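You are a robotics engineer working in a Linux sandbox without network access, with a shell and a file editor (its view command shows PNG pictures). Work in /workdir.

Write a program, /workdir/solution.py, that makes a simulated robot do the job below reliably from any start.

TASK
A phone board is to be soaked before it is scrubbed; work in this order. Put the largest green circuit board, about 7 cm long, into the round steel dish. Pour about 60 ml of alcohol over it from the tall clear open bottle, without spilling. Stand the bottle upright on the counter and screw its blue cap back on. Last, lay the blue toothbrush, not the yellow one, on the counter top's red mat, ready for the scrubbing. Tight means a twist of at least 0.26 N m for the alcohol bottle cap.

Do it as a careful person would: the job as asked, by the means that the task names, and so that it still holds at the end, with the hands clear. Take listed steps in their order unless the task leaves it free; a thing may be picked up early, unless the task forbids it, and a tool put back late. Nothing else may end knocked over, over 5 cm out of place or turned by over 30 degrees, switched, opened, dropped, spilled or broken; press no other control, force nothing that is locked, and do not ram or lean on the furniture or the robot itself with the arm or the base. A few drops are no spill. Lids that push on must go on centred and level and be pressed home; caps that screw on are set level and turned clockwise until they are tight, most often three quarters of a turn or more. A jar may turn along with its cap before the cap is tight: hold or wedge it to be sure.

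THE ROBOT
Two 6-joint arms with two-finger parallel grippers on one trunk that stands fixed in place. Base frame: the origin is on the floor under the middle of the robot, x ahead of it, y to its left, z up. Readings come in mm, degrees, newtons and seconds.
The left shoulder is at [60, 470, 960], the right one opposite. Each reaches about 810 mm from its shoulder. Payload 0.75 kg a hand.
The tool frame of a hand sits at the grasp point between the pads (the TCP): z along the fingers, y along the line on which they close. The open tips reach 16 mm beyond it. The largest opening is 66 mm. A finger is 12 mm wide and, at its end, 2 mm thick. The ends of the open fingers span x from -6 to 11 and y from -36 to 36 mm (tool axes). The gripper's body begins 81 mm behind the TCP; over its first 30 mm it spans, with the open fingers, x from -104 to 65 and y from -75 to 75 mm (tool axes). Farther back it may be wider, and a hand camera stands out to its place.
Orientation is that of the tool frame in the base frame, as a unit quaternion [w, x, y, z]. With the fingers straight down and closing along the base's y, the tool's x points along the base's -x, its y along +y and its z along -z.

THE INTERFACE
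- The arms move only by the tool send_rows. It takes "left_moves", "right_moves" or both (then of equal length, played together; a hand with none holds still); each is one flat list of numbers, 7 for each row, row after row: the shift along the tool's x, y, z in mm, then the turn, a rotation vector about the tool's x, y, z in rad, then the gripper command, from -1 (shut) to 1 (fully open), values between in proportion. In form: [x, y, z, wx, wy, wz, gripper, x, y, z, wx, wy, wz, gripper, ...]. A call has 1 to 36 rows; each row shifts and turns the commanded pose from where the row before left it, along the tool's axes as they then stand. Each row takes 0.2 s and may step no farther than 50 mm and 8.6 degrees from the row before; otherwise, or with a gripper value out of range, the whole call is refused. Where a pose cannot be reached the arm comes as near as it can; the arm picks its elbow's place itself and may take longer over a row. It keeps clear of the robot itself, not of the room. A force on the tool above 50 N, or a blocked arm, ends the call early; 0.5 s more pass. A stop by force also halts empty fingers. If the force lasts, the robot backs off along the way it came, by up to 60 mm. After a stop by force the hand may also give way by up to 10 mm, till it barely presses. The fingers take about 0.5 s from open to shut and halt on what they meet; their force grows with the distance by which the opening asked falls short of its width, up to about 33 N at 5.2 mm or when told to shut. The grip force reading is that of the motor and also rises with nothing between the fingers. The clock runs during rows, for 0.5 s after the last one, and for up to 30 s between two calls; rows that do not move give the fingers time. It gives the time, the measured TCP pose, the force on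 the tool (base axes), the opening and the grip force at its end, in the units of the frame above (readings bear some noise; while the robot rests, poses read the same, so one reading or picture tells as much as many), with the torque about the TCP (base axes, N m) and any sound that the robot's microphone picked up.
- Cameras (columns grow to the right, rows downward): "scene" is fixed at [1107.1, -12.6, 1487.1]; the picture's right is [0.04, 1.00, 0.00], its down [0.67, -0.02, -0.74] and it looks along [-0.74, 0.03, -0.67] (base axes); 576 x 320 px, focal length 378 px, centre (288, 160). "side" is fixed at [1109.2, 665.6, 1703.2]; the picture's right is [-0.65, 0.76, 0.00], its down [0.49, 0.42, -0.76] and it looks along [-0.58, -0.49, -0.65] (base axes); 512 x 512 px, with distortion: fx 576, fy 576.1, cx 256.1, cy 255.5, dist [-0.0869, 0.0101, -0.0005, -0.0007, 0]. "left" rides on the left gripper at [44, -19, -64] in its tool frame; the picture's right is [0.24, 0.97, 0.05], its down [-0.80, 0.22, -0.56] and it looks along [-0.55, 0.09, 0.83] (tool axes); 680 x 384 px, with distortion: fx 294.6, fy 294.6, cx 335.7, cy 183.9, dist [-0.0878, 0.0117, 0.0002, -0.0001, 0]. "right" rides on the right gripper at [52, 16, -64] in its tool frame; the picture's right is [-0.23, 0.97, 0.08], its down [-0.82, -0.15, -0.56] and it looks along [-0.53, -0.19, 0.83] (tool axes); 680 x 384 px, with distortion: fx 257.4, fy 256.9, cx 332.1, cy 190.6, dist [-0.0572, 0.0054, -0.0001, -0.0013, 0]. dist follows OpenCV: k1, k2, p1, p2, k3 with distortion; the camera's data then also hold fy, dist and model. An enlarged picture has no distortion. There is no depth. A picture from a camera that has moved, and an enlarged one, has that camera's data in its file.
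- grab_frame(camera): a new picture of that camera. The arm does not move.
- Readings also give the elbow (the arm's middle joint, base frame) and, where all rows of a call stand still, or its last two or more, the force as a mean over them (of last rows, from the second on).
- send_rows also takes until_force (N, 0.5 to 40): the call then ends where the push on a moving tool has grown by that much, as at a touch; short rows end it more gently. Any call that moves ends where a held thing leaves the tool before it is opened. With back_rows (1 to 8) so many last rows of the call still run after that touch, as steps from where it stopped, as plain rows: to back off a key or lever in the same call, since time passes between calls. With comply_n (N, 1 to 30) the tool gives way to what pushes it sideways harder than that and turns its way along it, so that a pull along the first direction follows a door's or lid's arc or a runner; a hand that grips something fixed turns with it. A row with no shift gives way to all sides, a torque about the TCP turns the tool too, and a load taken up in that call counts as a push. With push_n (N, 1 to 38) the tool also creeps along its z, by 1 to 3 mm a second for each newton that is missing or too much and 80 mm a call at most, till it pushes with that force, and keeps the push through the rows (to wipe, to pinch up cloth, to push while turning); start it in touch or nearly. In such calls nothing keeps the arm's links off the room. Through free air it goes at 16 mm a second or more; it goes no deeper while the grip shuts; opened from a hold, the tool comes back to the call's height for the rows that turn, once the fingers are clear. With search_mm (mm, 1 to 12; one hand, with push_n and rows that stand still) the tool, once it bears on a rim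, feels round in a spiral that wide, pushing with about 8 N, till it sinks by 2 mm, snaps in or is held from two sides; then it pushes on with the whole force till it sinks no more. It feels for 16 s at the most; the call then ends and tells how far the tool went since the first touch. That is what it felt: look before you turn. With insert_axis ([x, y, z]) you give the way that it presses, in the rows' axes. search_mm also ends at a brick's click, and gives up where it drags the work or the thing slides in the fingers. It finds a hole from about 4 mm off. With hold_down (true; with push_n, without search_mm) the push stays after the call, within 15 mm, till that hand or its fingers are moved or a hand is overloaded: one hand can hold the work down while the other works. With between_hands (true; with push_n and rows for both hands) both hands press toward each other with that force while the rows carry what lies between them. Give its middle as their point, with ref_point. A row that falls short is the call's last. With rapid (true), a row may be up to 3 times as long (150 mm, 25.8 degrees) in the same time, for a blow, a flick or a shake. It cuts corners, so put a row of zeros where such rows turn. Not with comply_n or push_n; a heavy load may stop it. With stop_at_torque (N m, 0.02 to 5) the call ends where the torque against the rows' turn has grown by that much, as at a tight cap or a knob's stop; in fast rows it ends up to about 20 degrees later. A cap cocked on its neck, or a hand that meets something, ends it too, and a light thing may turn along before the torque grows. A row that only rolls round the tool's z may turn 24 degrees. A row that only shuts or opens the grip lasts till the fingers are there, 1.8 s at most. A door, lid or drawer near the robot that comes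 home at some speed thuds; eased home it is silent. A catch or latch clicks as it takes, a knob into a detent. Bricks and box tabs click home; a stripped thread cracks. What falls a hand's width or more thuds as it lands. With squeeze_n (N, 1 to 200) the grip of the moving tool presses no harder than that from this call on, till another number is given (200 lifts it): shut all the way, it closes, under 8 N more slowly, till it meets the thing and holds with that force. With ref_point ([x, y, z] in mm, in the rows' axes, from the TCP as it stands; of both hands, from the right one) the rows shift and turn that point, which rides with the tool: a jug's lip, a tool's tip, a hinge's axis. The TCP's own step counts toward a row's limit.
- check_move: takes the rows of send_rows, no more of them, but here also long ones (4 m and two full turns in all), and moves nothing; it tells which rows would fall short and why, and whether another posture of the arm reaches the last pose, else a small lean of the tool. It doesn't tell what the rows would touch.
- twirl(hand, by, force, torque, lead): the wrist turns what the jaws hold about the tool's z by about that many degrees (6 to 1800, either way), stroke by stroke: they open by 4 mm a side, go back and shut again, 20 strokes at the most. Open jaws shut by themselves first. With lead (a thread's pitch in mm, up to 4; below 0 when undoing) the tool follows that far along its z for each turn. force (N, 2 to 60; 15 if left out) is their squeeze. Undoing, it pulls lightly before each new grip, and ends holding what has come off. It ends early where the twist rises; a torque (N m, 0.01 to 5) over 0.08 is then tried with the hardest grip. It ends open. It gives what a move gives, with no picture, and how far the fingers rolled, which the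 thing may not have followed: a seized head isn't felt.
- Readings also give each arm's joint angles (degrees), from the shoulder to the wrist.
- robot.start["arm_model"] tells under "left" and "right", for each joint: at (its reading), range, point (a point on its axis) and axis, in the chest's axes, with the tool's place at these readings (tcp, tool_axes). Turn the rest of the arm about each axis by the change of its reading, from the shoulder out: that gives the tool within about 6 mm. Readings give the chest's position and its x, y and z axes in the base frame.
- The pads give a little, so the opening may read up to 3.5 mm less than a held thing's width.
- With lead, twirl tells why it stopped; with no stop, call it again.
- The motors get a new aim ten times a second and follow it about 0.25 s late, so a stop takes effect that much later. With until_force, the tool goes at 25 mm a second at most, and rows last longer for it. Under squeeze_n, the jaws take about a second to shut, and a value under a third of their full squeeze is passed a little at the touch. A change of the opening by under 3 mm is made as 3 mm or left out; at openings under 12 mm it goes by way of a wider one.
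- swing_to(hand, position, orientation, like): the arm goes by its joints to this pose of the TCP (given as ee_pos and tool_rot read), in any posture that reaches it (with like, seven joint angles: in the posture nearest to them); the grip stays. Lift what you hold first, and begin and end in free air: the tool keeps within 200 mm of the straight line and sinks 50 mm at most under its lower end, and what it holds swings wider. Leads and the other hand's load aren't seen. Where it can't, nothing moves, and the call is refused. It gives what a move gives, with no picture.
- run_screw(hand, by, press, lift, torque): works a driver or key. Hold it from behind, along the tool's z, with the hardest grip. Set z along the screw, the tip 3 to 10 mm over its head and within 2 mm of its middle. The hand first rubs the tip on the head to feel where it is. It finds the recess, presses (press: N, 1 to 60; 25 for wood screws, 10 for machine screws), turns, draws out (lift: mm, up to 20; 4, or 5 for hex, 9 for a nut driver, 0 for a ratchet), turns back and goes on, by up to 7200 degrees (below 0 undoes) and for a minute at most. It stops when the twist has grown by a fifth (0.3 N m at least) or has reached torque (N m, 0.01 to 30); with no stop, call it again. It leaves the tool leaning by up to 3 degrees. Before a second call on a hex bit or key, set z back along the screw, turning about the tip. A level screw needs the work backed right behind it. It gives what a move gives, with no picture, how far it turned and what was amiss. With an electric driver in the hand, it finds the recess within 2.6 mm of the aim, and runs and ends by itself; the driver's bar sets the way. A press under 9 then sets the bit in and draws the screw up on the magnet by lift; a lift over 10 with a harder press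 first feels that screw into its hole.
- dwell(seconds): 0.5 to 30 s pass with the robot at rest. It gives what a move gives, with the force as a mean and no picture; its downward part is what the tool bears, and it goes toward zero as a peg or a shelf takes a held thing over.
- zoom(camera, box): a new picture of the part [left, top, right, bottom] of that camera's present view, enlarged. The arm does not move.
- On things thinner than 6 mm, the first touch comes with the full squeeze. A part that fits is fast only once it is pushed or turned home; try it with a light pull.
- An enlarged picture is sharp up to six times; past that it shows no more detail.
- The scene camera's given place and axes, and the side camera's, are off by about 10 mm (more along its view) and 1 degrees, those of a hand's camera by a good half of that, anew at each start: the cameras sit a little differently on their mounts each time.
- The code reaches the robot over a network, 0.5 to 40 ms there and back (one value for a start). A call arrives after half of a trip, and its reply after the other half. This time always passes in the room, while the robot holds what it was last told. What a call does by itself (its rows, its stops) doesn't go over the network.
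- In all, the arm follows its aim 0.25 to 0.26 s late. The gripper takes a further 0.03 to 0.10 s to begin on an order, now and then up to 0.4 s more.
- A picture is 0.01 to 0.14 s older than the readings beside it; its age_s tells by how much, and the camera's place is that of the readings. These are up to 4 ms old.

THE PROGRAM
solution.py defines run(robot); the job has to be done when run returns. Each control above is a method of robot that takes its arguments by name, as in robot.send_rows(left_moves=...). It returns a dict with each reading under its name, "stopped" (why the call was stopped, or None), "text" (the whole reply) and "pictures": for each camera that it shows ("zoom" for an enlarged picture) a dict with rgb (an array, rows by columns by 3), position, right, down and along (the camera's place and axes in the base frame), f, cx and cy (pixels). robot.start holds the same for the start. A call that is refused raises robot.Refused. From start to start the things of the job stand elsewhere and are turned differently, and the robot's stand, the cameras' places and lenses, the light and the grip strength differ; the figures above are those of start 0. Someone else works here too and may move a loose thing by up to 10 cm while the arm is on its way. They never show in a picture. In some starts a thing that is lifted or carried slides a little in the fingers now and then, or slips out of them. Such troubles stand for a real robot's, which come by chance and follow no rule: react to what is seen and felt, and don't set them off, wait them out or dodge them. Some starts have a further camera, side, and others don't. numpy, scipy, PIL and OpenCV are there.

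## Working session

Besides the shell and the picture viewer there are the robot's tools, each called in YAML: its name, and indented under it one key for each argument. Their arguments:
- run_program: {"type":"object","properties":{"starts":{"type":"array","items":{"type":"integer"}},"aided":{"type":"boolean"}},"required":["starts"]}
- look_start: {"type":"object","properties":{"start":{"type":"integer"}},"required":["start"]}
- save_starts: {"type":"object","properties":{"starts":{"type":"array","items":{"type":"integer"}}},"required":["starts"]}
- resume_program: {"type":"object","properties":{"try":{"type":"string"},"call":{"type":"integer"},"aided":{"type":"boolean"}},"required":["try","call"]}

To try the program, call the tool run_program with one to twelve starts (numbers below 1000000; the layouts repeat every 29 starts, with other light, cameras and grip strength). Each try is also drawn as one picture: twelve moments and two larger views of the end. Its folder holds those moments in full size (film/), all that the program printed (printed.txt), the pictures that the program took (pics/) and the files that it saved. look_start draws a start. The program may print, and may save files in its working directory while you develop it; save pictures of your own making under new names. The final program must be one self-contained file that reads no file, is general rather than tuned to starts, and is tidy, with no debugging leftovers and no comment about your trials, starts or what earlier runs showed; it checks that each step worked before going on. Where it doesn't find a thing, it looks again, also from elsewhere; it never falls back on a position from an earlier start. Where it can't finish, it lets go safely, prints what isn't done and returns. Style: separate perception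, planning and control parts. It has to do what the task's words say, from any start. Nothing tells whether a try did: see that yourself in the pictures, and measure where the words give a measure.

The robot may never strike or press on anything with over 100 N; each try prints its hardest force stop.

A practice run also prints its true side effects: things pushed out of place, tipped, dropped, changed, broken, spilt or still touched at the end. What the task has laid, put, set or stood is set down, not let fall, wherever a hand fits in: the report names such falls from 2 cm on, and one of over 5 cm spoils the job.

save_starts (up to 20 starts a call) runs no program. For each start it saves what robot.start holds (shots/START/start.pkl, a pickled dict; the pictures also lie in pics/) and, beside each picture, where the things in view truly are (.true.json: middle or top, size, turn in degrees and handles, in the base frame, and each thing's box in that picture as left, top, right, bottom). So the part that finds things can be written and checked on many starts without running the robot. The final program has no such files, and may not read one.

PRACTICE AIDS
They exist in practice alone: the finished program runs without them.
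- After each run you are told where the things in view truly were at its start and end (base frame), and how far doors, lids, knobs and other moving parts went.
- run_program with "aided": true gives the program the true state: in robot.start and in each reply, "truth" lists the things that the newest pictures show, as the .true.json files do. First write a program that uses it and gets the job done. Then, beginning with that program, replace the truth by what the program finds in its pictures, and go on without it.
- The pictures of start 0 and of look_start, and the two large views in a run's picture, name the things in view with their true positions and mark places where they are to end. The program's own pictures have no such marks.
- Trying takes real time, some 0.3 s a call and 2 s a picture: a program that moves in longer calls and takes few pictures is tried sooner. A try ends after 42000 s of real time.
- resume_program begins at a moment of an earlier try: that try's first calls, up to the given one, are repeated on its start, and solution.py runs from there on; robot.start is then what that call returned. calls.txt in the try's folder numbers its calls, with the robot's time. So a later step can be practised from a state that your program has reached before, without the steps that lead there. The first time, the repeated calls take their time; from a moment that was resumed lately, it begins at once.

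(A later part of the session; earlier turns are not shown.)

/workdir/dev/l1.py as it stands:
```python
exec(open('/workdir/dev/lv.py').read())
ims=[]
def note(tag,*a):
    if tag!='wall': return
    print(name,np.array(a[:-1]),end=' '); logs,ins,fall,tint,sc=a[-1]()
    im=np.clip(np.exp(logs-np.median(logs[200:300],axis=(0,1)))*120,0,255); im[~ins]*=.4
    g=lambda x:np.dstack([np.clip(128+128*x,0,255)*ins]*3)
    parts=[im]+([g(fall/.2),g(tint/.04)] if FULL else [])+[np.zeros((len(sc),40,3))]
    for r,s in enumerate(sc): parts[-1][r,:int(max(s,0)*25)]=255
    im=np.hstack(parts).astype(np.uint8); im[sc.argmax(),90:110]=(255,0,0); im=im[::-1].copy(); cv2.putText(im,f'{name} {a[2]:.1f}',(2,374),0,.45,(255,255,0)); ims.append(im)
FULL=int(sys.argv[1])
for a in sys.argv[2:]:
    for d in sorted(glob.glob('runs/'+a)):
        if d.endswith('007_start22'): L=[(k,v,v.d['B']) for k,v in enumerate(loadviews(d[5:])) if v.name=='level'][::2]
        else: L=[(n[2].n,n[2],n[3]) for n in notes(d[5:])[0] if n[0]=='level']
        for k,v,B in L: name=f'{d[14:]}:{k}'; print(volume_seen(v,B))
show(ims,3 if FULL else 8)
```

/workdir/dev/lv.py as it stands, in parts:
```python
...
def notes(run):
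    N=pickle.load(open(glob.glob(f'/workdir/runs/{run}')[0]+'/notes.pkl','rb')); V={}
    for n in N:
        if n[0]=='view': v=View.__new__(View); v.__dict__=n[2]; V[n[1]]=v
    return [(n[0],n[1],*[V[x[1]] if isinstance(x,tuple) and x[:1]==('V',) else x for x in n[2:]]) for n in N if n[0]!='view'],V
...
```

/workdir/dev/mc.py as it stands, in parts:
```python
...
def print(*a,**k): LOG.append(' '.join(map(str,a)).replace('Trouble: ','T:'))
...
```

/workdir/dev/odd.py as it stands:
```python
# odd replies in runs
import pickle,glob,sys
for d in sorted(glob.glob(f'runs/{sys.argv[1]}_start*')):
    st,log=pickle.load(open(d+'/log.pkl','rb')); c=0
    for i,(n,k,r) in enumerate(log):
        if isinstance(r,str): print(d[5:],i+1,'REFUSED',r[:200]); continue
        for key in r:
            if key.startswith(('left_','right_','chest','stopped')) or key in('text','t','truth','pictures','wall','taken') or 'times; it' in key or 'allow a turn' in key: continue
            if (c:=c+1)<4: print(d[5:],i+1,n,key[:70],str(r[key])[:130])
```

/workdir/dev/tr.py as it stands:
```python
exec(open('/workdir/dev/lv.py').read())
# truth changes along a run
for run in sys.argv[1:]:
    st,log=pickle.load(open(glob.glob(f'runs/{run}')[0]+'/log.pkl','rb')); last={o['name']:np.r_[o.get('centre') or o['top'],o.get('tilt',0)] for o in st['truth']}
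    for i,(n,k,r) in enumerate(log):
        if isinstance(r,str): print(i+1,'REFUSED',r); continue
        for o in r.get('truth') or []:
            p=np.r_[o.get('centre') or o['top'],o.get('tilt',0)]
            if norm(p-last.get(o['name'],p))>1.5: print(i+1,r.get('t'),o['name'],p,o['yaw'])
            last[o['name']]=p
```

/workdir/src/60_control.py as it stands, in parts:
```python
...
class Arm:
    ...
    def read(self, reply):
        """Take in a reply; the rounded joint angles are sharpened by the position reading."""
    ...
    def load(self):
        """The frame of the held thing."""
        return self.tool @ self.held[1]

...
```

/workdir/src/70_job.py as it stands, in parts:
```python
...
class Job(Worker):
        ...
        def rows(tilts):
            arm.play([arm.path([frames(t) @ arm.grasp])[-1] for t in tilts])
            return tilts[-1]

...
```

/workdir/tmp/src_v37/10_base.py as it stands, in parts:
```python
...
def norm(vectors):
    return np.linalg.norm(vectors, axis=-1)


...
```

run_program:
  starts: [125,131,138,139,140,141,142,143,144,124]
  aided: true

```text
start 125: the program ran to its end; ended at 419 s after 227 calls; force stops 0; side effects: none; picture: runs/039_start125/film.png
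truly, at the start (base frame, mm): donor board middle [337.0, 173.0, 783.0], turned 160.0 degrees; steel wash dish middle [442.0, 118.0, 802.0], turned 89.0 degrees; alcohol bottle middle [514.0, -62.0, 855.0], turned -145.0 degrees; repair counter top [665.0, 81.0, 781.0], turned 89.0 degrees; old toothbrush middle [402.0, -349.0, 788.0], turned -86.0 degrees; red heat mat top [609.0, -161.0, 783.0], turned 89.0 degrees; alcohol bottle cap middle [374.0, -213.0, 789.0], turned 61.0 degrees; black glue cap middle [584.0, 81.0, 794.0], turned -91.0 degrees; black glue tube middle [583.0, 35.0, 788.0], turned -91.0 degrees; clear glue cap middle [619.0, 80.0, 794.0], turned -91.0 degrees; screen warmer plug middle [623.0, 251.0, 814.0], turned 89.0 degrees; clear glue tube middle [618.0, 35.0, 788.0], turned -91.0 degrees; hex screwdriver middle [662.0, 53.0, 831.0], turned 89.0 degrees; tripoint screwdriver middle [664.0, 35.0, 831.0], turned 89.0 degrees; star screwdriver middle [663.0, 12.0, 831.0], turned 89.0 degrees; cross screwdriver middle [661.0, -9.0, 831.0], turned 89.0 degrees
truly, at the end (base frame, mm): donor board middle [441.0, 124.0, 787.0], turned 162.0 degrees; steel wash dish middle [442.0, 118.0, 802.0], turned 89.0 degrees; alcohol bottle middle [403.0, -99.0, 855.0], turned 156.0 degrees; repair counter top [665.0, 81.0, 781.0], turned 89.0 degrees; old toothbrush middle [608.0, -162.0, 790.0], turned -94.0 degrees; red heat mat top [609.0, -161.0, 783.0], turned 89.0 degrees; alcohol bottle cap middle [403.0, -99.0, 925.0], turned -31.0 degrees; dispenser dish middle [640.0, -393.0, 879.0], slid to -0.0 (shut 0.0, open 5.0); hot-air station plug middle [617.0, -478.0, 814.0], turned 89.0 degrees; cell charger plug middle [625.0, 340.0, 814.0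], turned 89.0 degrees; sponge middle [540.0, -574.0, 797.0]; alcohol dispenser middle [640.0, -393.0, 826.0], turned 93.0 degrees; screen warmer plug middle [623.0, 251.0, 814.0], turned 89.0 degrees; flux tub lid middle [662.0, -314.0, 811.0], turned 85.0 degrees; flux tub middle [662.0, -314.0, 797.0], turned 85.0 degrees
truly, parts that move: dispenser dish slides from 0 (shut) to 5 (open) mm: -0 at the start, -0 to -0 on the way, -0 at the end
Poured 59 ml.
Done.

start 131: the program ran to its end; ended at 529 s after 291 calls; force stops 0; side effects: none; picture: runs/039_start131/film.png
truly, at the start (base frame, mm): donor board middle [473.0, 249.0, 782.0], turned -53.0 degrees; steel wash dish middle [394.0, -22.0, 801.0], turned -47.0 degrees; alcohol bottle middle [489.0, -159.0, 854.0], turned 66.0 degrees; repair counter top [704.0, 105.0, 780.0], turned 87.0 degrees; old toothbrush middle [472.0, -413.0, 787.0], turned -119.0 degrees; red heat mat top [617.0, -140.0, 782.0], turned 91.0 degrees; alcohol bottle cap middle [421.0, -173.0, 788.0], turned 57.0 degrees; dispenser dish middle [651.0, -361.0, 878.0], slid to -0.0 (shut 0.0, open 5.0); black glue cap middle [622.0, 102.0, 791.0], turned -93.0 degrees; black glue tube middle [621.0, 62.0, 786.0], turned -93.0 degrees
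truly, at the end (base frame, mm): donor board middle [402.0, -23.0, 786.0], turned 51.0 degrees; steel wash dish middle [394.0, -22.0, 801.0], turned -47.0 degrees; alcohol bottle middle [488.0, -109.0, 854.0], turned 82.0 degrees; repair counter top [704.0, 105.0, 780.0], turned 87.0 degrees; old toothbrush middle [615.0, -139.0, 789.0], turned -87.0 degrees; red heat mat top [617.0, -140.0, 782.0], turned 91.0 degrees; alcohol bottle cap middle [488.0, -109.0, 923.0], turned 155.0 degrees; dispenser dish middle [651.0, -361.0, 878.0], slid to -0.0 (shut 0.0, open 5.0); hot-air station plug middle [640.0, -453.0, 813.0], turned 87.0 degrees; alcohol dispenser middle [651.0, -361.0, 825.0], turned 55.0 degrees; sponge middle [603.0, -550.0, 796.0]; cell charger plug middle [671.0, 365.0, 813.0], turned 87.0 degrees; UV lamp plug middle [675.0, 453.0, 813.0], turned 87.0 degrees; screen warmer plug middle [667.0, 276.0, 813.0], turned 87.0 degrees
truly, parts that move: dispenser dish slides from 0 (shut) to 5 (open) mm: -0 at the start, -0 to -0 on the way, -0 at the end; shield drawer slides from 0 (shut) to 90 (open) mm: 0 at the start, 0 to 0 on the way, 0 at the end; sim tray drawer slides from 0 (shut) to 90 (open) mm: 0 at the start, 0 to 0 on the way, 0 at the end
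Poured 60 ml.
Trouble: the right arm stopped: stopped in row 6 (right hand): the held thing left the tool; the commanded pose is now the measured one.
Trouble: the right arm stopped: stopped in row 6 (right hand): the held thing left the tool; the commanded pose is now the measured one.
Done.

start 138: the program ran to its end; ended at 399 s after 215 calls; force stops 0; side effects: none; picture: runs/039_start138/film.png
truly, at the start (base frame, mm): donor board middle [360.0, 270.0, 778.0], turned 45.0 degrees; steel wash dish middle [419.0, 115.0, 797.0], turned 62.0 degrees; alcohol bottle middle [409.0, -97.0, 850.0], turned 87.0 degrees; repair counter top [655.0, 93.0, 776.0], turned 88.0 degrees; old toothbrush middle [405.0, -370.0, 783.0], turned -180.0 degrees; red heat mat top [580.0, -148.0, 778.0], turned 93.0 degrees; alcohol bottle cap middle [366.0, -184.0, 784.0], turned 62.0 degrees; black glue cap middle [573.0, 94.0, 789.0], turned -92.0 degrees; black glue tube middle [571.0, 49.0, 784.0], turned -92.0 degrees; clear glue cap middle [608.0, 92.0, 789.0], turned -92.0 degrees; clear glue tube middle [606.0, 48.0, 784.0], turned -92.0 degrees; hex screwdriver middle [651.0, 66.0, 829.0], turned 88.0 degrees; tripoint screwdriver middle [653.0, 47.0, 828.0], turned 88.0 degrees; star screwdriver middle [652.0, 23.0, 829.0], turned 88.0 degrees; cross screwdriver middle [650.0, 1.0, 829.0], turned 88.0 degrees; screen warmer plug middle [617.0, 264.0, 809.0], turned 88.0 degrees
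truly, at the end (base frame, mm): donor board middle [428.0, 114.0, 782.0], turned 51.0 degrees; steel wash dish middle [419.0, 115.0, 797.0], turned 62.0 degrees; alcohol bottle middle [354.0, -70.0, 850.0], turned 91.0 degrees; repair counter top [655.0, 93.0, 776.0], turned 88.0 degrees; old toothbrush middle [578.0, -147.0, 785.0], turned -87.0 degrees; red heat mat top [581.0, -148.0, 778.0], turned 93.0 degrees; dispenser dish middle [607.0, -378.0, 875.0], slid to -0.0 (shut 0.0, open 5.0); earpiece drawer middle [647.0, 533.0, 940.0], slid to -0.0 (shut 0.0, open 90.0); sponge middle [504.0, -546.0, 793.0]; alcohol bottle cap middle [354.0, -70.0, 920.0], turned -55.0 degrees; hot-air station plug middle [593.0, -465.0, 809.0], turned 88.0 degrees; alcohol dispenser middle [607.0, -378.0, 821.0], turned 111.0 degrees; motor drawer middle [647.0, 533.0, 891.0], slid to 0.0 (shut 0.0, open 90.0); cell charger plug middle [620.0, 352.0, 809.0], turned 88.0 degrees; UV lamp plug middle [624.0, 440.0, 809.0], turned 88.0 degrees; ringer drawer middle [650.0, 614.0, 940.0], slid to -0.0 (shut 0.0, open 90.0)
truly, parts that move: earpiece drawer slides from 0 (shut) to 90 (open) mm: -0 at the start, -0 to -0 on the way, -0 at the end; motor drawer slides from 0 (shut) to 90 (open) mm: 0 at the start, 0 to 0 on the way, 0 at the end; ringer drawer slides from 0 (shut) to 90 (open) mm: -0 at the start, -0 to -0 on the way, -0 at the end; shield drawer slides from 0 (shut) to 90 (open) mm: 0 at the start, 0 to 0 on the way, 0 at the end; dispenser dish slides from 0 (shut) to 5 (open) mm: -0 at the start, -0 to -0 on the way, -0 at the end
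Poured 61 ml.
Done.

start 139: the program ran to its end; ended at 452 s after 256 calls; force stops 0; side effects: none; picture: runs/039_start139/film.png
truly, at the start (base frame, mm): donor board middle [344.0, 252.0, 783.0], turned -83.0 degrees; steel wash dish middle [398.0, 111.0, 802.0], turned 92.0 degrees; alcohol bottle middle [461.0, -190.0, 855.0], turned 82.0 degrees; repair counter top [655.0, 78.0, 781.0], turned 84.0 degrees; old toothbrush middle [351.0, -374.0, 788.0], turned -169.0 degrees; red heat mat top [578.0, -159.0, 783.0], turned 84.0 degrees; alcohol bottle cap middle [336.0, -189.0, 789.0], turned 84.0 degrees; dispenser dish middle [587.0, -396.0, 879.0], slid to -0.0 (shut 0.0, open 5.0); black glue cap middle [573.0, 79.0, 792.0], turned -96.0 degrees; black glue tube middle [569.0, 39.0, 787.0], turned -96.0 degrees; flux tub lid middle [621.0, -317.0, 811.0], turned 84.0 degrees; clear glue cap middle [608.0, 76.0, 792.0], turned -96.0 degrees; hex screwdriver middle [649.0, 53.0, 835.0], turned 84.0 degrees; clear glue tube middle [604.0, 36.0, 787.0], turned -96.0 degrees; tripoint screwdriver middle [650.0, 32.0, 835.0], turned 84.0 degrees; cross screwdriver middle [642.0, -15.0, 835.0], turned 84.0 degrees
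truly, at the end (base frame, mm): donor board middle [390.0, 106.0, 787.0], turned -81.0 degrees; steel wash dish middle [398.0, 111.0, 802.0], turned 92.0 degrees; alcohol bottle middle [340.0, -58.0, 855.0], turned 102.0 degrees; repair counter top [655.0, 78.0, 781.0], turned 84.0 degrees; old toothbrush middle [576.0, -157.0, 790.0], turned -95.0 degrees; red heat mat top [579.0, -159.0, 783.0], turned 85.0 degrees; dispenser dish middle [587.0, -396.0, 879.0], slid to -0.0 (shut 0.0, open 5.0); hot-air station plug middle [560.0, -476.0, 814.0], turned 84.0 degrees; alcohol dispenser middle [587.0, -396.0, 826.0], turned 108.0 degrees; alcohol bottle cap middle [340.0, -58.0, 924.0], turned -25.0 degrees; sponge middle [525.0, -594.0, 797.0]; cell charger plug middle [636.0, 339.0, 814.0], turned 84.0 degrees; flux tub lid middle [621.0, -317.0, 811.0], turned 84.0 degrees; UV lamp plug middle [645.0, 427.0, 814.0], turned 84.0 degrees; screen warmer plug middle [627.0, 250.0, 814.0], turned 84.0 degrees; flux tub middle [621.0, -317.0, 797.0], turned 84.0 degrees
truly, parts that move: dispenser dish slides from 0 (shut) to 5 (open) mm: -0 at the start, -0 to -0 on the way, -0 at the end; earpiece drawer slides from 0 (shut) to 90 (open) mm: -0 at the start, -0 to -0 on the way, -0 at the end
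Poured 61 ml.
Done.

start 140: the program ran to its end; ended at 430 s after 224 calls; force stops 0; side effects: none; picture: runs/039_start140/film.png
truly, at the start (base frame, mm): donor board middle [309.0, 333.0, 778.0], turned 129.0 degrees; steel wash dish middle [449.0, 157.0, 797.0], turned 69.0 degrees; alcohol bottle middle [382.0, -96.0, 850.0], turned -26.0 degrees; repair counter top [630.0, 99.0, 776.0], turned 93.0 degrees; old toothbrush middle [488.0, -295.0, 783.0], turned 71.0 degrees; red heat mat top [585.0, -143.0, 778.0], turned 92.0 degrees; alcohol bottle cap middle [371.0, -206.0, 784.0], turned 136.0 degrees; black glue cap middle [549.0, 91.0, 789.0], turned -87.0 degrees; black glue tube middle [551.0, 48.0, 783.0], turned -87.0 degrees; screen warmer plug middle [577.0, 266.0, 809.0], turned 93.0 degrees; clear glue cap middle [584.0, 92.0, 789.0], turned -87.0 degrees; hex screwdriver middle [629.0, 73.0, 829.0], turned 93.0 degrees; clear glue tube middle [586.0, 50.0, 783.0], turned -87.0 degrees; tripoint screwdriver middle [632.0, 53.0, 829.0], turned 93.0 degrees; star screwdriver middle [631.0, 31.0, 829.0], turned 93.0 degrees; cross screwdriver middle [632.0, 7.0, 829.0], turned 93.0 degrees
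truly, at the end (base frame, mm): donor board middle [453.0, 162.0, 782.0], turned 129.0 degrees; steel wash dish middle [450.0, 157.0, 797.0], turned 69.0 degrees; alcohol bottle middle [349.0, -88.0, 850.0], turned -27.0 degrees; repair counter top [630.0, 99.0, 776.0], turned 93.0 degrees; old toothbrush middle [582.0, -142.0, 785.0], turned -87.0 degrees; red heat mat top [585.0, -143.0, 778.0], turned 92.0 degrees; earpiece drawer middle [583.0, 536.0, 940.0], slid to 0.0 (shut 0.0, open 90.0); motor drawer middle [583.0, 536.0, 891.0], slid to 0.0 (shut 0.0, open 90.0); alcohol bottle cap middle [349.0, -88.0, 920.0], turned 18.0 degrees; UV lamp plug middle [568.0, 442.0, 809.0], turned 93.0 degrees; ringer drawer middle [579.0, 617.0, 940.0], slid to 0.0 (shut 0.0, open 90.0); cell charger plug middle [573.0, 355.0, 809.0], turned 93.0 degrees; dispenser dish middle [629.0, -373.0, 875.0], slid to -0.0 (shut 0.0, open 5.0); shield drawer middle [583.0, 536.0, 842.0], slid to 0.0 (shut 0.0, open 90.0); usb drawer middle [579.0, 617.0, 891.0], slid to 0.0 (shut 0.0, open 90.0); screen warmer plug middle [577.0, 266.0, 809.0], turned 93.0 degrees
truly, parts that move: earpiece drawer slides from 0 (shut) to 90 (open) mm: 0 at the start, 0 to 0 on the way, 0 at the end; motor drawer slides from 0 (shut) to 90 (open) mm: 0 at the start, 0 to 0 on the way, 0 at the end; ringer drawer slides from 0 (shut) to 90 (open) mm: 0 at the start, 0 to 0 on the way, 0 at the end; shield drawer slides from 0 (shut) to 90 (open) mm: 0 at the start, 0 to 0 on the way, 0 at the end; usb drawer slides from 0 (shut) to 90 (open) mm: 0 at the start, 0 to 0 on the way, 0 at the end; dispenser dish slides from 0 (shut) to 5 (open) mm: -0 at the start, -0 to -0 on the way, -0 at the end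; sim tray drawer slides from 0 (shut) to 90 (open) mm: 0 at the start, 0 to 0 on the way, 0 at the end; memory drawer slides from 0 (shut) to 90 (open) mm: -0 at the start, -0 to -0 on the way, -0 at the end
Poured 63 ml.
Done.

start 141: the program ran to its end; ended at 411 s after 221 calls; force stops 0; side effects: none; picture: runs/039_start141/film.png
truly, at the start (base frame, mm): donor board middle [341.0, 159.0, 772.0], turned 1.0 degrees; steel wash dish middle [461.0, 70.0, 791.0], turned -154.0 degrees; alcohol bottle middle [479.0, -187.0, 844.0], turned -99.0 degrees; repair counter top [657.0, 98.0, 770.0], turned 91.0 degrees; old toothbrush middle [500.0, -416.0, 777.0], turned -65.0 degrees; red heat mat top [604.0, -147.0, 772.0], turned 95.0 degrees; black glue cap middle [576.0, 92.0, 782.0], turned -89.0 degrees; black glue tube middle [577.0, 49.0, 777.0], turned -89.0 degrees; alcohol bottle cap middle [396.0, -206.0, 778.0], turned 81.0 degrees; clear glue cap middle [611.0, 93.0, 782.0], turned -89.0 degrees; hex screwdriver middle [653.0, 89.0, 822.0], turned 93.0 degrees; clear glue tube middle [612.0, 50.0, 777.0], turned -89.0 degrees; tripoint screwdriver middle [656.0, 70.0, 822.0], turned 93.0 degrees; star screwdriver middle [657.0, 47.0, 822.0], turned 93.0 degrees; screen warmer plug middle [609.0, 266.0, 803.0], turned 91.0 degrees; cross screwdriver middle [656.0, 25.0, 822.0], turned 93.0 degrees
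truly, at the end (base frame, mm): donor board middle [469.0, 67.0, 776.0], turned 39.0 degrees; steel wash dish middle [461.0, 70.0, 791.0], turned -154.0 degrees; alcohol bottle middle [372.0, -95.0, 844.0], turned -84.0 degrees; repair counter top [657.0, 98.0, 770.0], turned 91.0 degrees; old toothbrush middle [603.0, -147.0, 779.0], turned 95.0 degrees; red heat mat top [604.0, -147.0, 772.0], turned 95.0 degrees; earpiece drawer middle [622.0, 536.0, 934.0], slid to 0.0 (shut 0.0, open 90.0); alcohol bottle cap middle [372.0, -95.0, 913.0], turned -37.0 degrees; motor drawer middle [622.0, 536.0, 885.0], slid to 0.0 (shut 0.0, open 90.0); dispenser dish middle [636.0, -369.0, 868.0], slid to -0.0 (shut 0.0, open 5.0); UV lamp plug middle [605.0, 443.0, 803.0], turned 91.0 degrees; cell charger plug middle [607.0, 355.0, 803.0], turned 91.0 degrees; ringer drawer middle [620.0, 617.0, 934.0], slid to 0.0 (shut 0.0, open 90.0); shield drawer middle [622.0, 536.0, 836.0], slid to 0.0 (shut 0.0, open 90.0); screen warmer plug middle [609.0, 266.0, 803.0], turned 91.0 degrees; hot-air station plug middle [630.0, -463.0, 803.0], turned 91.0 degrees
truly, parts that move: earpiece drawer slides from 0 (shut) to 90 (open) mm: 0 at the start, 0 to 0 on the way, 0 at the end; motor drawer slides from 0 (shut) to 90 (open) mm: 0 at the start, 0 to 0 on the way, 0 at the end; ringer drawer slides from 0 (shut) to 90 (open) mm: 0 at the start, 0 to 0 on the way, 0 at the end; shield drawer slides from 0 (shut) to 90 (open) mm: 0 at the start, 0 to 0 on the way, 0 at the end; usb drawer slides from 0 (shut) to 90 (open) mm: 0 at the start, 0 to 0 on the way, 0 at the end; sim tray drawer slides from 0 (shut) to 90 (open) mm: 0 at the start, 0 to 0 on the way, 0 at the end; dispenser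 dish slides from 0 (shut) to 5 (open) mm: -0 at the start, -0 to -0 on the way, -0 at the end; rear cam drawer slides from 0 (shut) to 90 (open) mm: 0 at the start, 0 to 0 on the way, 0 at the end
Poured 61 ml.
Done.

start 142: the program ran to its end; ended at 426 s after 228 calls; force stops 0; side effects: none; picture: runs/039_start142/film.png
truly, at the start (base frame, mm): donor board middle [312.0, 278.0, 779.0], turned 61.0 degrees; steel wash dish middle [355.0, 61.0, 798.0], turned -42.0 degrees; alcohol bottle middle [460.0, -96.0, 851.0], turned 151.0 degrees; repair counter top [657.0, 147.0, 777.0], turned 92.0 degrees; old toothbrush middle [386.0, -282.0, 784.0], turned -129.0 degrees; red heat mat top [601.0, -103.0, 779.0], turned 100.0 degrees; alcohol bottle cap middle [380.0, -158.0, 785.0], turned 42.0 degrees; dispenser dish middle [643.0, -326.0, 875.0], slid to -0.0 (shut 0.0, open 5.0); alcohol dispenser middle [643.0, -326.0, 822.0], turned 140.0 degrees; flux tub lid middle [678.0, -248.0, 807.0], turned 92.0 degrees; hot-air station plug middle [640.0, -414.0, 810.0], turned 92.0 degrees; flux tub middle [678.0, -248.0, 793.0], turned 92.0 degrees; toothbrush middle [662.0, -93.0, 786.0], turned 101.0 degrees; black glue cap middle [576.0, 136.0, 788.0], turned -88.0 degrees; black glue tube middle [577.0, 97.0, 783.0], turned -88.0 degrees; mask pot lid middle [727.0, -338.0, 807.0], turned 119.0 degrees
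truly, at the end (base frame, mm): donor board middle [363.0, 60.0, 783.0], turned 61.0 degrees; steel wash dish middle [356.0, 61.0, 798.0], turned -42.0 degrees; alcohol bottle middle [433.0, -52.0, 851.0], turned 176.0 degrees; repair counter top [657.0, 147.0, 777.0], turned 92.0 degrees; old toothbrush middle [599.0, -103.0, 786.0], turned -78.0 degrees; red heat mat top [601.0, -103.0, 779.0], turned 100.0 degrees; earpiece drawer middle [614.0, 585.0, 941.0], slid to 0.0 (shut 0.0, open 90.0); cell charger plug middle [602.0, 403.0, 810.0], turned 92.0 degrees; dispenser dish middle [643.0, -326.0, 875.0], slid to -0.0 (shut 0.0, open 5.0); UV lamp plug middle [599.0, 491.0, 810.0], turned 92.0 degrees; motor drawer middle [614.0, 585.0, 892.0], slid to 0.0 (shut 0.0, open 90.0); screen warmer plug middle [606.0, 314.0, 810.0], turned 92.0 degrees; alcohol bottle cap middle [433.0, -52.0, 920.0], turned -42.0 degrees; hot-air station plug middle [640.0, -414.0, 810.0], turned 92.0 degrees; ringer drawer middle [611.0, 666.0, 941.0], slid to 0.0 (shut 0.0, open 90.0); sponge middle [591.0, -526.0, 793.0]
truly, parts that move: dispenser dish slides from 0 (shut) to 5 (open) mm: -0 at the start, -0 to -0 on the way, -0 at the end; earpiece drawer slides from 0 (shut) to 90 (open) mm: 0 at the start, 0 to 0 on the way, 0 at the end; motor drawer slides from 0 (shut) to 90 (open) mm: 0 at the start, 0 to 0 on the way, 0 at the end; ringer drawer slides from 0 (shut) to 90 (open) mm: 0 at the start, 0 to 0 on the way, 0 at the end; shield drawer slides from 0 (shut) to 90 (open) mm: 0 at the start, 0 to 0 on the way, 0 at the end; sim tray drawer slides from 0 (shut) to 90 (open) mm: 0 at the start, 0 to 0 on the way, 0 at the end
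Poured 57 ml.
Done.

start 143: the program ran to its end; ended at 428 s after 235 calls; force stops 0; side effects: none; picture: runs/039_start143/film.png
truly, at the start (base frame, mm): donor board middle [388.0, 137.0, 773.0], turned -46.0 degrees; steel wash dish middle [350.0, -42.0, 792.0], turned -150.0 degrees; alcohol bottle middle [497.0, -183.0, 845.0], turned 105.0 degrees; repair counter top [666.0, 72.0, 771.0], turned 90.0 degrees; old toothbrush middle [393.0, -363.0, 778.0], turned -115.0 degrees; red heat mat top [612.0, -173.0, 773.0], turned 92.0 degrees; alcohol bottle cap middle [385.0, -220.0, 779.0], turned 94.0 degrees; black glue cap middle [585.0, 64.0, 782.0], turned -90.0 degrees; black glue tube middle [585.0, 26.0, 777.0], turned -90.0 degrees; clear glue cap middle [620.0, 64.0, 782.0], turned -90.0 degrees; clear glue tube middle [620.0, 25.0, 777.0], turned -90.0 degrees; hex screwdriver middle [663.0, 45.0, 823.0], turned 90.0 degrees; tripoint screwdriver middle [666.0, 26.0, 823.0], turned 90.0 degrees; star screwdriver middle [666.0, 5.0, 823.0], turned 90.0 degrees; cross screwdriver middle [663.0, -19.0, 823.0], turned 90.0 degrees; screwdriver block middle [665.0, 14.0, 790.0], turned 90.0 degrees
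truly, at the end (base frame, mm): donor board middle [357.0, -43.0, 777.0], turned 51.0 degrees; steel wash dish middle [350.0, -41.0, 792.0], turned -150.0 degrees; alcohol bottle middle [460.0, -95.0, 845.0], turned 161.0 degrees; repair counter top [666.0, 72.0, 771.0], turned 90.0 degrees; old toothbrush middle [606.0, -175.0, 780.0], turned -87.0 degrees; red heat mat top [610.0, -173.0, 773.0], turned 92.0 degrees; earpiece drawer middle [641.0, 511.0, 935.0], slid to 0.0 (shut 0.0, open 90.0); alcohol bottle cap middle [460.0, -95.0, 914.0], turned -15.0 degrees; dispenser dish middle [638.0, -400.0, 869.0], slid to -0.0 (shut 0.0, open 5.0); motor drawer middle [641.0, 511.0, 886.0], slid to 0.0 (shut 0.0, open 90.0); ringer drawer middle [641.0, 592.0, 935.0], slid to 0.0 (shut 0.0, open 90.0); UV lamp plug middle [622.0, 419.0, 804.0], turned 90.0 degrees; cell charger plug middle [622.0, 331.0, 804.0], turned 90.0 degrees; hot-air station plug middle [626.0, -488.0, 804.0], turned 90.0 degrees; alcohol dispenser middle [638.0, -400.0, 816.0], turned 64.0 degrees; shield drawer middle [641.0, 511.0, 837.0], slid to 0.0 (shut 0.0, open 90.0)
truly, parts that move: earpiece drawer slides from 0 (shut) to 90 (open) mm: 0 at the start, 0 to 0 on the way, 0 at the end; motor drawer slides from 0 (shut) to 90 (open) mm: 0 at the start, 0 to 0 on the way, 0 at the end; ringer drawer slides from 0 (shut) to 90 (open) mm: 0 at the start, 0 to 0 on the way, 0 at the end; shield drawer slides from 0 (shut) to 90 (open) mm: 0 at the start, 0 to 0 on the way, 0 at the end; usb drawer slides from 0 (shut) to 90 (open) mm: 0 at the start, 0 to 0 on the way, 0 at the end; dispenser dish slides from 0 (shut) to 5 (open) mm: -0 at the start, -0 to -0 on the way, -0 at the end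; sim tray drawer slides from 0 (shut) to 90 (open) mm: 0 at the start, 0 to 0 on the way, 0 at the end; memory drawer slides from 0 (shut) to 90 (open) mm: 0 at the start, 0 to 0 on the way, 0 at the end
Poured 61 ml.
Done.

start 144: the program ran to its end; ended at 442 s after 231 calls; force stops 0; side effects: none; picture: runs/039_start144/film.png
truly, at the start (base frame, mm): donor board middle [378.0, 241.0, 787.0], turned 43.0 degrees; steel wash dish middle [362.0, -23.0, 807.0], turned -21.0 degrees; alcohol bottle middle [395.0, -160.0, 860.0], turned -57.0 degrees; repair counter top [639.0, 24.0, 786.0], turned 86.0 degrees; old toothbrush middle [364.0, -445.0, 793.0], turned -156.0 degrees; red heat mat top [565.0, -212.0, 787.0], turned 85.0 degrees; alcohol bottle cap middle [342.0, -246.0, 794.0], turned 77.0 degrees; black glue cap middle [557.0, 27.0, 798.0], turned -94.0 degrees; black glue tube middle [554.0, -16.0, 793.0], turned -94.0 degrees; clear glue cap middle [592.0, 24.0, 798.0], turned -94.0 degrees; clear glue tube middle [589.0, -19.0, 793.0], turned -94.0 degrees; dispenser dish middle [580.0, -448.0, 884.0], slid to -0.0 (shut 0.0, open 5.0); hex screwdriver middle [634.0, -1.0, 840.0], turned 86.0 degrees; star screwdriver middle [630.0, -44.0, 840.0], turned 86.0 degrees; tripoint screwdriver middle [635.0, -21.0, 840.0], turned 86.0 degrees; cross screwdriver middle [629.0, -68.0, 840.0], turned 86.0 degrees
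truly, at the end (base frame, mm): donor board middle [368.0, -27.0, 791.0], turned 39.0 degrees; steel wash dish middle [362.0, -23.0, 807.0], turned -21.0 degrees; alcohol bottle middle [315.0, -145.0, 860.0], turned -50.0 degrees; repair counter top [639.0, 24.0, 786.0], turned 86.0 degrees; old toothbrush middle [562.0, -209.0, 795.0], turned 86.0 degrees; red heat mat top [565.0, -212.0, 787.0], turned 86.0 degrees; alcohol bottle cap middle [315.0, -145.0, 929.0], turned -42.0 degrees; dispenser dish middle [580.0, -448.0, 884.0], slid to -0.0 (shut 0.0, open 5.0); hot-air station plug middle [556.0, -531.0, 818.0], turned 86.0 degrees; alcohol dispenser middle [580.0, -448.0, 831.0], turned 109.0 degrees; UV lamp plug middle [621.0, 373.0, 818.0], turned 86.0 degrees; cell charger plug middle [614.0, 285.0, 818.0], turned 86.0 degrees; flux tub lid middle [611.0, -371.0, 816.0], turned 78.0 degrees; sponge middle [505.0, -636.0, 802.0]; flux tub middle [611.0, -371.0, 802.0], turned 78.0 degrees; screen warmer plug middle [607.0, 196.0, 818.0], turned 86.0 degrees
truly, parts that move: dispenser dish slides from 0 (shut) to 5 (open) mm: -0 at the start, -0 to -0 on the way, -0 at the end; motor drawer slides from 0 (shut) to 90 (open) mm: 0 at the start, 0 to 0 on the way, 0 at the end; shield drawer slides from 0 (shut) to 90 (open) mm: 0 at the start, 0 to 0 on the way, 0 at the end
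Poured 59 ml.
Done.

start 124: the program ran to its end; ended at 440 s after 234 calls; force stops 0; side effects: none; picture: runs/039_start124/film.png
truly, at the start (base frame, mm): donor board middle [410.0, 356.0, 779.0], turned -93.0 degrees; steel wash dish middle [403.0, 128.0, 798.0], turned 18.0 degrees; alcohol bottle middle [496.0, -17.0, 851.0], turned 29.0 degrees; repair counter top [702.0, 158.0, 777.0], turned 92.0 degrees; old toothbrush middle [509.0, -216.0, 784.0], turned 80.0 degrees; red heat mat top [645.0, -88.0, 779.0], turned 96.0 degrees; alcohol bottle cap middle [439.0, -161.0, 785.0], turned 32.0 degrees; black glue cap middle [621.0, 153.0, 790.0], turned -88.0 degrees; black glue tube middle [622.0, 108.0, 784.0], turned -88.0 degrees; clear glue cap middle [656.0, 154.0, 790.0], turned -88.0 degrees; cross screwdriver middle [702.0, 64.0, 832.0], turned 92.0 degrees; screen warmer plug middle [652.0, 325.0, 810.0], turned 92.0 degrees; clear glue tube middle [657.0, 109.0, 784.0], turned -88.0 degrees; toothbrush middle [706.0, -83.0, 786.0], turned 97.0 degrees; hex screwdriver middle [700.0, 132.0, 832.0], turned 92.0 degrees; star screwdriver middle [704.0, 87.0, 832.0], turned 92.0 degrees
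truly, at the end (base frame, mm): donor board middle [398.0, 126.0, 783.0], turned -89.0 degrees; steel wash dish middle [403.0, 128.0, 798.0], turned 18.0 degrees; alcohol bottle middle [409.0, -58.0, 851.0], turned 45.0 degrees; repair counter top [702.0, 158.0, 777.0], turned 92.0 degrees; old toothbrush middle [646.0, -88.0, 786.0], turned -85.0 degrees; red heat mat top [646.0, -87.0, 779.0], turned 96.0 degrees; alcohol bottle cap middle [409.0, -58.0, 921.0], turned -101.0 degrees; cell charger plug middle [650.0, 414.0, 810.0], turned 92.0 degrees; screen warmer plug middle [652.0, 325.0, 810.0], turned 92.0 degrees; UV lamp plug middle [647.0, 502.0, 810.0], turned 92.0 degrees; dispenser dish middle [689.0, -321.0, 875.0], slid to -0.0 (shut 0.0, open 5.0); hot-air station plug middle [679.0, -403.0, 810.0], turned 92.0 degrees; sponge middle [645.0, -508.0, 793.0]; shield drawer middle [663.0, 596.0, 843.0], slid to 0.0 (shut 0.0, open 90.0)
truly, parts that move: dispenser dish slides from 0 (shut) to 5 (open) mm: -0 at the start, -0 to -0 on the way, -0 at the end; shield drawer slides from 0 (shut) to 90 (open) mm: 0 at the start, 0 to 0 on the way, 0 at the end; sim tray drawer slides from 0 (shut) to 90 (open) mm: 0 at the start, 0 to 0 on the way, 0 at the end
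Poured 57 ml.
Done.
```

```bash
cd /workdir; export OMP_NUM_THREADS=1; cat > dev/sum2.py <<'E'
import glob,sys,re
for d in sorted(glob.glob(f'runs/{sys.argv[1]}_start*')):
    L=[l.split() for l in open(d+'/notes.txt')]; L=[l for l in L if len(l)>2]; out=[]
    P=[l for l in L if l[2]=='POURED']
    if P: out.append(P[0][3][:-3]+''.join(f'>{l[4][:-3]}/{l[5].split(".")[0]}' for l in P))
    out.append('walls '+','.join(l[7] for l in L if l[2]=='wall'))
    out.append('hooks %d'%sum(l[2]=='hooked' for l in L))
    for i,l in enumerate(L):
        if l[2]=='turned': out.append(f'{l[3]} {l[4][:-3]} '+','.join(x[-2] for x in L[i-4:i] if x[2:4]==['roll','1']))
    print(d[14:],' | '.join(out))
E
python dev/sum2.py '03[89]'; python dev/odd.py 039; grep -B4 -A3 TROUBLE runs/039_start131/notes.txt | cut -c1-120
```

```text
120 125>95/97>65/None | walls 1.26,1.01,0.02 | hooks 1 | True 272 0.19,0.33,0.52,0.71
125 walls  | hooks 0
130 136>96/103>73/None | walls 0.47,0.26,0.22 | hooks 1 | True 285 0.09,0.26,0.44,0.63
131 158>119/118>96/98 | walls 0.98,1.45,1.26 | hooks 0
132 123>92/91>64/None | walls 1.16,0.63,0.01 | hooks 1 | True 274 0.15,0.17,0.33,0.60
133 172>135/133>117/116 | walls 1.18,1.14,1.24 | hooks 1 | True 282 0.11,0.27,0.46,0.62
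134 148>114/109>90/93 | walls 1.54,1.56,1.37 | hooks 1 | True 285 0.02,0.25,0.49,0.60
135 124>95/94>65/None | walls 1.32,0.85,0.04 | hooks 1 | True 271 -0.04,0.18,0.46,0.74
136 133>94/None>73/None | walls 1.17,0.03,0.04,0.02,0.02 | hooks 1 | True 282 0.16,0.37,0.51,0.61
137 128>93/93>69/None | walls 1.26,0.90,0.02 | hooks 1 | True 277 0.17,0.43,0.52,0.68
124 167>133/132>109/110 | walls 1.32,1.43,1.34 | hooks 1 | True 294 0.12,0.23,0.46,0.57
125 151>111/111>92/93 | walls 1.54,1.44,1.19 | hooks 1 | True 279 0.04,0.22,0.40,0.56
131 158>119/120>96/98 | walls 0.98,1.46,1.24 | hooks 1 | True 273 0.05,0.13,0.35,0.60
138 161>121/121>98/100 | walls 1.39,1.45,1.37 | hooks 1 | True 271 0.09,0.12,0.27,0.56
139 149>109/110>87/88 | walls 1.24,1.15,0.77 | hooks 1 | False 319 0.42,0.47,0.50 | True 331 0.04,0.22,0.39,0.56
140 144>106/107>82/81 | walls 1.00,1.09,0.87 | hooks 1 | True 275 0.11,0.21,0.34,0.57
141 164>123/121>104/103 | walls 1.45,1.63,1.61 | hooks 1 | True 274 0.12,0.13,0.44,0.60
142 160>119/122>101/103 | walls 1.00,1.07,1.03 | hooks 1 | True 278 0.07,0.20,0.47,0.59
143 122>93/87>61/None | walls 1.24,0.84,0.02 | hooks 1 | True 278 0.07,0.15,0.28,0.54
144 171>132/130>109/112 | walls 1.23,1.41,1.38 | hooks 1 | True 277 0.08,0.15,0.35,0.58
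039_start131 212 send_rows heard thud
206 392.7 touch 0 [ 0.8 -0.2  0.3] 5.40
207 394.0 touch 2 [ 1.  -0.3  0. ] 8.60
208 395.3 touch 4 [ 1.1 -0.3 -0. ] 12.70
210 398.4 hold brush 13.50
212 402.6 TROUBLE the right arm stopped: stopped in row 6 (right hand): the held thing left the tool; the commanded pose
225 421.2 locate brush 2 0.86 1.00 [ 470.9 -408.   779.5] -119.72
228 428.5 confirm brush inf 1.00 [-0.1  0.1  0. ] 0.06 V228
228 428.5 on mat V228
--
239 445.4 touch 0 [-0.2  0.9  0.2] 8.90
240 446.7 touch 2 [-0.2  0.8  0. ] 13.60
241 448.1 touch 4 [-0.1  0.8 -0. ] 16.60
243 451.1 hold brush 13.50
245 455.2 TROUBLE the right arm stopped: stopped in row 6 (right hand): the held thing left the tool; the commanded pose
258 473.9 locate brush 2 0.83 1.00 [ 478.9 -404.   779.5] -118.70
261 481.2 confirm brush inf 1.00 [-0.2  0.1  0. ] 0.18 V261
261 481.2 on mat V261
```

```bash
cd /workdir && export OMP_NUM_THREADS=1; python dev/tr.py 039_start131 | grep brush; cat > tmp/q.py <<'E'
exec(open('dev/lv.py').read())
np.set_printoptions(precision=0)
N=pickle.load(open('runs/039_start131/notes.pkl','rb')); st,log=pickle.load(open('runs/039_start131/log.pkl','rb'))
for n in N:
    if n[0]=='sent' and (210<=n[1]<=212 or 243<=n[1]<=245 or 274<=n[1]<=280):
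        name,k,r=log[n[1]-1]; rows=np.reshape(k.get('left_moves') or k.get('right_moves'),(-1,7))
        print(n[1],n[2],len(rows),'aim',n[3],'q',n[4],r['right_ee_pos'],r['right_finger_gap'],norm(rows[:9,:3]),np.degrees(norm(rows[:9,3:6])))
E
python tmp/q.py; python dev/l1.py 0 038_start136 038_start130 >/dev/null
```

```text
211 400.3 old toothbrush [ 472. -413.  810.    0.] -118.0
212 402.6 old toothbrush [ 481. -409.  787.    0.] -120.0
244 453.0 old toothbrush [ 480. -408.  810.    0.] -120.0
245 455.2 old toothbrush [ 489. -404.  787.    0.] -119.0
277 505.7 old toothbrush [ 490. -404.  812.    0.] -119.0
278 510.5 old toothbrush [ 613. -140.  825.    8.] -87.0
280 512.0 old toothbrush [ 609. -137.  813.    7.] -87.0
281 513.5 old toothbrush [ 612. -140.  801.    7.] -87.0
282 515.1 old toothbrush [ 612. -142.  795.    7.] -87.0
283 516.6 old toothbrush [ 613. -141.  790.    7.] -88.0
285 519.0 old toothbrush [ 614. -139.  794.    7.] -87.0
286 520.3 old toothbrush [ 615. -139.  789.    0.] -87.0
210 right 5 aim [  1.  22. 114.  20.  34. -76.] q [  1.  23. 115.  20.  34. -76.] [466.2, -421.9, 796.9] 13.5 [0. 0. 0. 0. 0.] [0. 0. 0. 0. 0.]
211 right 7 aim [  1.  18. 113.  18.  38. -73.] q [  1.  20. 114.  18.  38. -73.] [465.7, -421.9, 820.6] 13.5 [12.  7.  6.  6.  3.  0.  0.] [1. 0. 0. 0. 0. 0. 0.]
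212 right 28 aim [ 28.  59.  37.   9.  68. -67.] q [  1.   8. 105.  13.  58. -65.] [469.3, -422.3, 937.9] 0.0 [12. 23. 23. 23. 23. 23. 13. 23. 23.] [0. 0. 0. 0. 0. 0. 1. 2. 2.]
243 right 5 aim [  2.  23. 113.  19.  35. -74.] q [  2.  24. 113.  19.  34. -74.] [472.8, -417.3, 797.0] 13.5 [0. 0. 0. 0. 0.] [0. 0. 0. 0. 0.]
244 right 7 aim [  2.  18. 112.  17.  38. -72.] q [  2.  21. 113.  17.  38. -71.] [472.0, -417.1, 820.3] 13.5 [12.  7.  6.  6.  3.  0.  0.] [1. 0. 0. 0. 0. 0. 0.]
245 right 27 aim [ 28.  59.  37.   9.  69. -67.] q [  2.  10. 104.  13.  56. -65.] [477.7, -415.1, 928.3] 1.0 [12. 24. 24. 24. 24. 24. 15. 24. 24.] [0. 0. 0. 0. 0. 0. 2. 3. 3.]
274 right 4 aim [  3.  26. 111.  18.  35. -73.] q [  2.  25. 111.  18.  36. -73.] [480.6, -415.0, 796.7] 27.7 [1. 1. 0. 0.] [0. 0. 0. 0.]
275 right 2 aim [  3.  24. 110.  18.  36. -73.] q [  3.  25. 111.  18.  36. -72.] [480.4, -415.0, 797.1] 27.7 [14.  0.] [1. 0.]
276 right 5 aim [  3.  24. 110.  18.  36. -73.] q [  3.  25. 111.  18.  36. -72.] [480.9, -414.9, 797.4] 13.5 [0. 0. 0. 0. 0.] [0. 0. 0. 0. 0.]
277 right 7 aim [  3.  20. 109.  16.  40. -70.] q [  3.  22. 109.  16.  40. -70.] [481.7, -414.9, 822.5] 13.5 [13.  6.  6.  6.  3.  0.  0.] [1. 0. 0. 0. 0. 0. 0.]
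278 right 21 aim [ 28.  59.  35.   8.  69. -66.] q [ 28.  60.  37.   8.  69. -66.] [611.5, -146.0, 836.6] 13.5 [12. 23. 23. 13. 23. 23. 23. 23. 23.] [0. 0. 0. 2. 3. 3. 3. 3. 3.]
280 right 5 aim [ 29.  60.  37.   8.  68. -66.] q [ 29.  61.  37.   8.  68. -66.] [608.0, -143.0, 824.1] 13.5 [8. 6. 2. 1. 0.] [1. 0. 0. 0. 0.]
```

View /workdir/tmp/m.png

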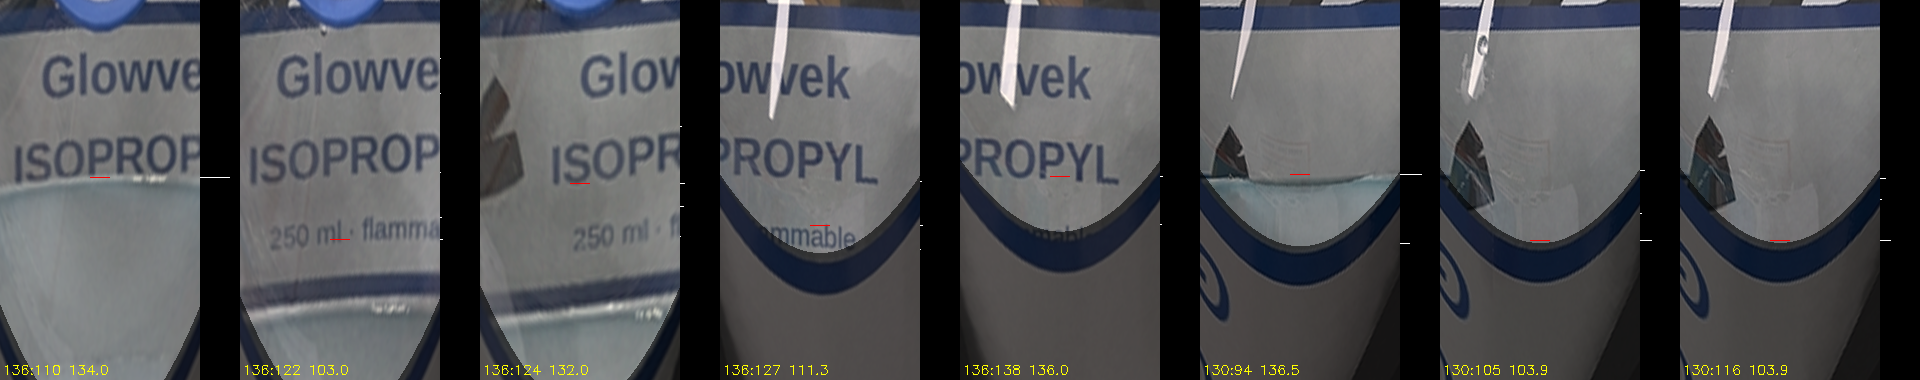

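```bash
cd /workdir && sed -n '/step pour/,/step stand/p' runs/038_start136/notes.txt | grep -vE "level|confirm dish" | cut -c1-120; for d in runs/03[789]_start*; do echo -n "${d:14}: "; awk '$3=="top"{a=$4;b=$5} $3=="true"&&$4=="tilt"{gsub(/[\[\],]/,"");printf "%.1f/%.1f/%s ",a,b,$5} $3=="POURED"{printf "(%.0f) ",$6-$5}' $d/notes.txt; echo -n "| "; done
```

```text
95 190.6 step pour_alcohol 
96 193.2 stand 53.48 16
98 202.3 confirm bottle inf 0.95 [ 0.5 -0.1  0.7] 0.00 V98
100 204.1 confirm bottle inf 0.95 [ 0.   0.3 -0. ] 0.00 V100
103 208.8 creep 0 [-0.4  0.1  0.1] 0.08
104 210.7 hold bottle 51.70
105 210.7 fingers bottle 0.73 [0. 0. 0.] [0. 0. 0.] V105
107 219.3 fingers bottle 0.76 [ 4.3  1.1 -5.2] [-0.  -2.7  0. ] V107
110 227.1 wall 0.89 86.40 133.99 1.21 1.17 
112 230.2 fingers bottle 0.76 [0. 0. 0.] [0. 0. 0.] V112
115 234.5 fingers bottle 0.84 [ 0.2 -0.9 -1.6] [ 0.  -1.3 -0. ] V115
118 241.7 top 90.00 90.19 
118 241.7 true tilt 93 [805.0, 894.0] [337.0, 276.0, 849.0] [347.8 275.7 854.7]
121 251.6 fingers bottle 0.84 [1.7 1.  3.7] [-0.1  2.   0.2] V121
122 251.6 wall 0.87 86.60 102.95 0.13 0.03 
124 253.9 wall 0.82 86.00 132.02 0.22 0.04 
127 265.8 wall 0.93 86.00 111.33 0.13 0.02 
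127 265.8 POURED 133.99 94.11 None 90.19 11.00 
129 268.9 fingers bottle 0.81 [0. 0. 0.] [0. 0. 0.] V129
132 273.2 fingers bottle 0.81 [0. 0. 0.] [0. 0. 0.] V132
134 278.0 top 92.27 92.40 
134 278.0 true tilt 92 [812.0, 898.0] [341.0, 275.0, 855.0] [348.1 274.8 855.1]
137 287.9 fingers bottle 0.81 [0. 0. 0.] [0. 0. 0.] V137
138 287.9 wall 0.92 85.80 135.96 0.13 0.02 
138 287.9 POURED 94.11 73.03 None 92.40 11.00 
138 287.9 step stand_bottle 
118: 90.8/90.6/90 (4) 93.8/93.7/93 (3) | 119: 88.8/88.9/89 (-1) 90.9/91.4/92 (2) | 120: 90.9/90.9/91 (3) 93.9/93.9/94 (6) 94.1/94.1/94 (5) 95.7/96.0/96 (6) 98.1/98.1/98 (5) 98.1/97.9/98 (5) | 121: 86.1/86.0/87 (-14) 86.3/86.6/87 (3) | 122: 86.3/86.4/86 (-2) 88.1/88.1/88 (2) | 123: 91.2/91.3/91 (-0) 93.5/93.7/94 (-62) | 125: | 127: 86.8/86.7/87 (-6) 88.2/88.3/89 (-2) | 128: 91.3/91.0/92 (-8) 92.7/92.5/93 (6) 93.1/93.2/94 (4) | 131: 87.3/87.5/88 (-1) 89.3/89.6/88 (13) 90.8/90.8/90 (-2) | 120: 90.2/90.0/90 (2) 93.7/93.6/93 (-66) | 125: | 130: 89.7/89.9/90 (7) 93.0/93.3/93 (-74) | 131: 87.4/87.5/87 (-1) 89.4/89.7/90 (2) | 132: 90.1/90.3/90 (-1) 93.4/93.4/93 (-64) | 133: 86.0/85.9/86 (-2) 87.8/87.2/87 (-1) | 134: 88.5/88.0/88 (-5) 90.1/89.9/90 (3) | 135: 90.1/90.0/90 (-1) 93.4/93.3/93 (-65) | 136: 90.0/90.2/93 (-94) 92.3/92.4/92 (-73) | 137: 90.2/90.2/90 (0) 93.1/92.8/92 (-70) | 124: 86.5/86.1/86 (-1) 88.5/88.3/88 (1) | 125: 88.1/88.4/88 (-0) 90.2/90.1/90 (0) | 131: 87.5/87.5/87 (1) 89.7/89.9/90 (2) | 138: 87.2/87.3/87 (0) 89.3/89.6/89 (2) | 139: 88.3/88.5/88 (0) 90.6/90.9/91 (2) | 140: 88.9/88.9/89 (2) 91.3/91.5/92 (-2) | 141: 86.8/87.2/87 (-2) 88.6/88.6/89 (-1) | 142: 87.2/87.5/87 (2) 89.6/89.5/89 (3) | 143: 90.1/90.2/91 (-6) 93.0/93.1/93 (-61) | 144: 86.1/86.2/86 (-3) 87.8/88.1/88 (3) | 
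```

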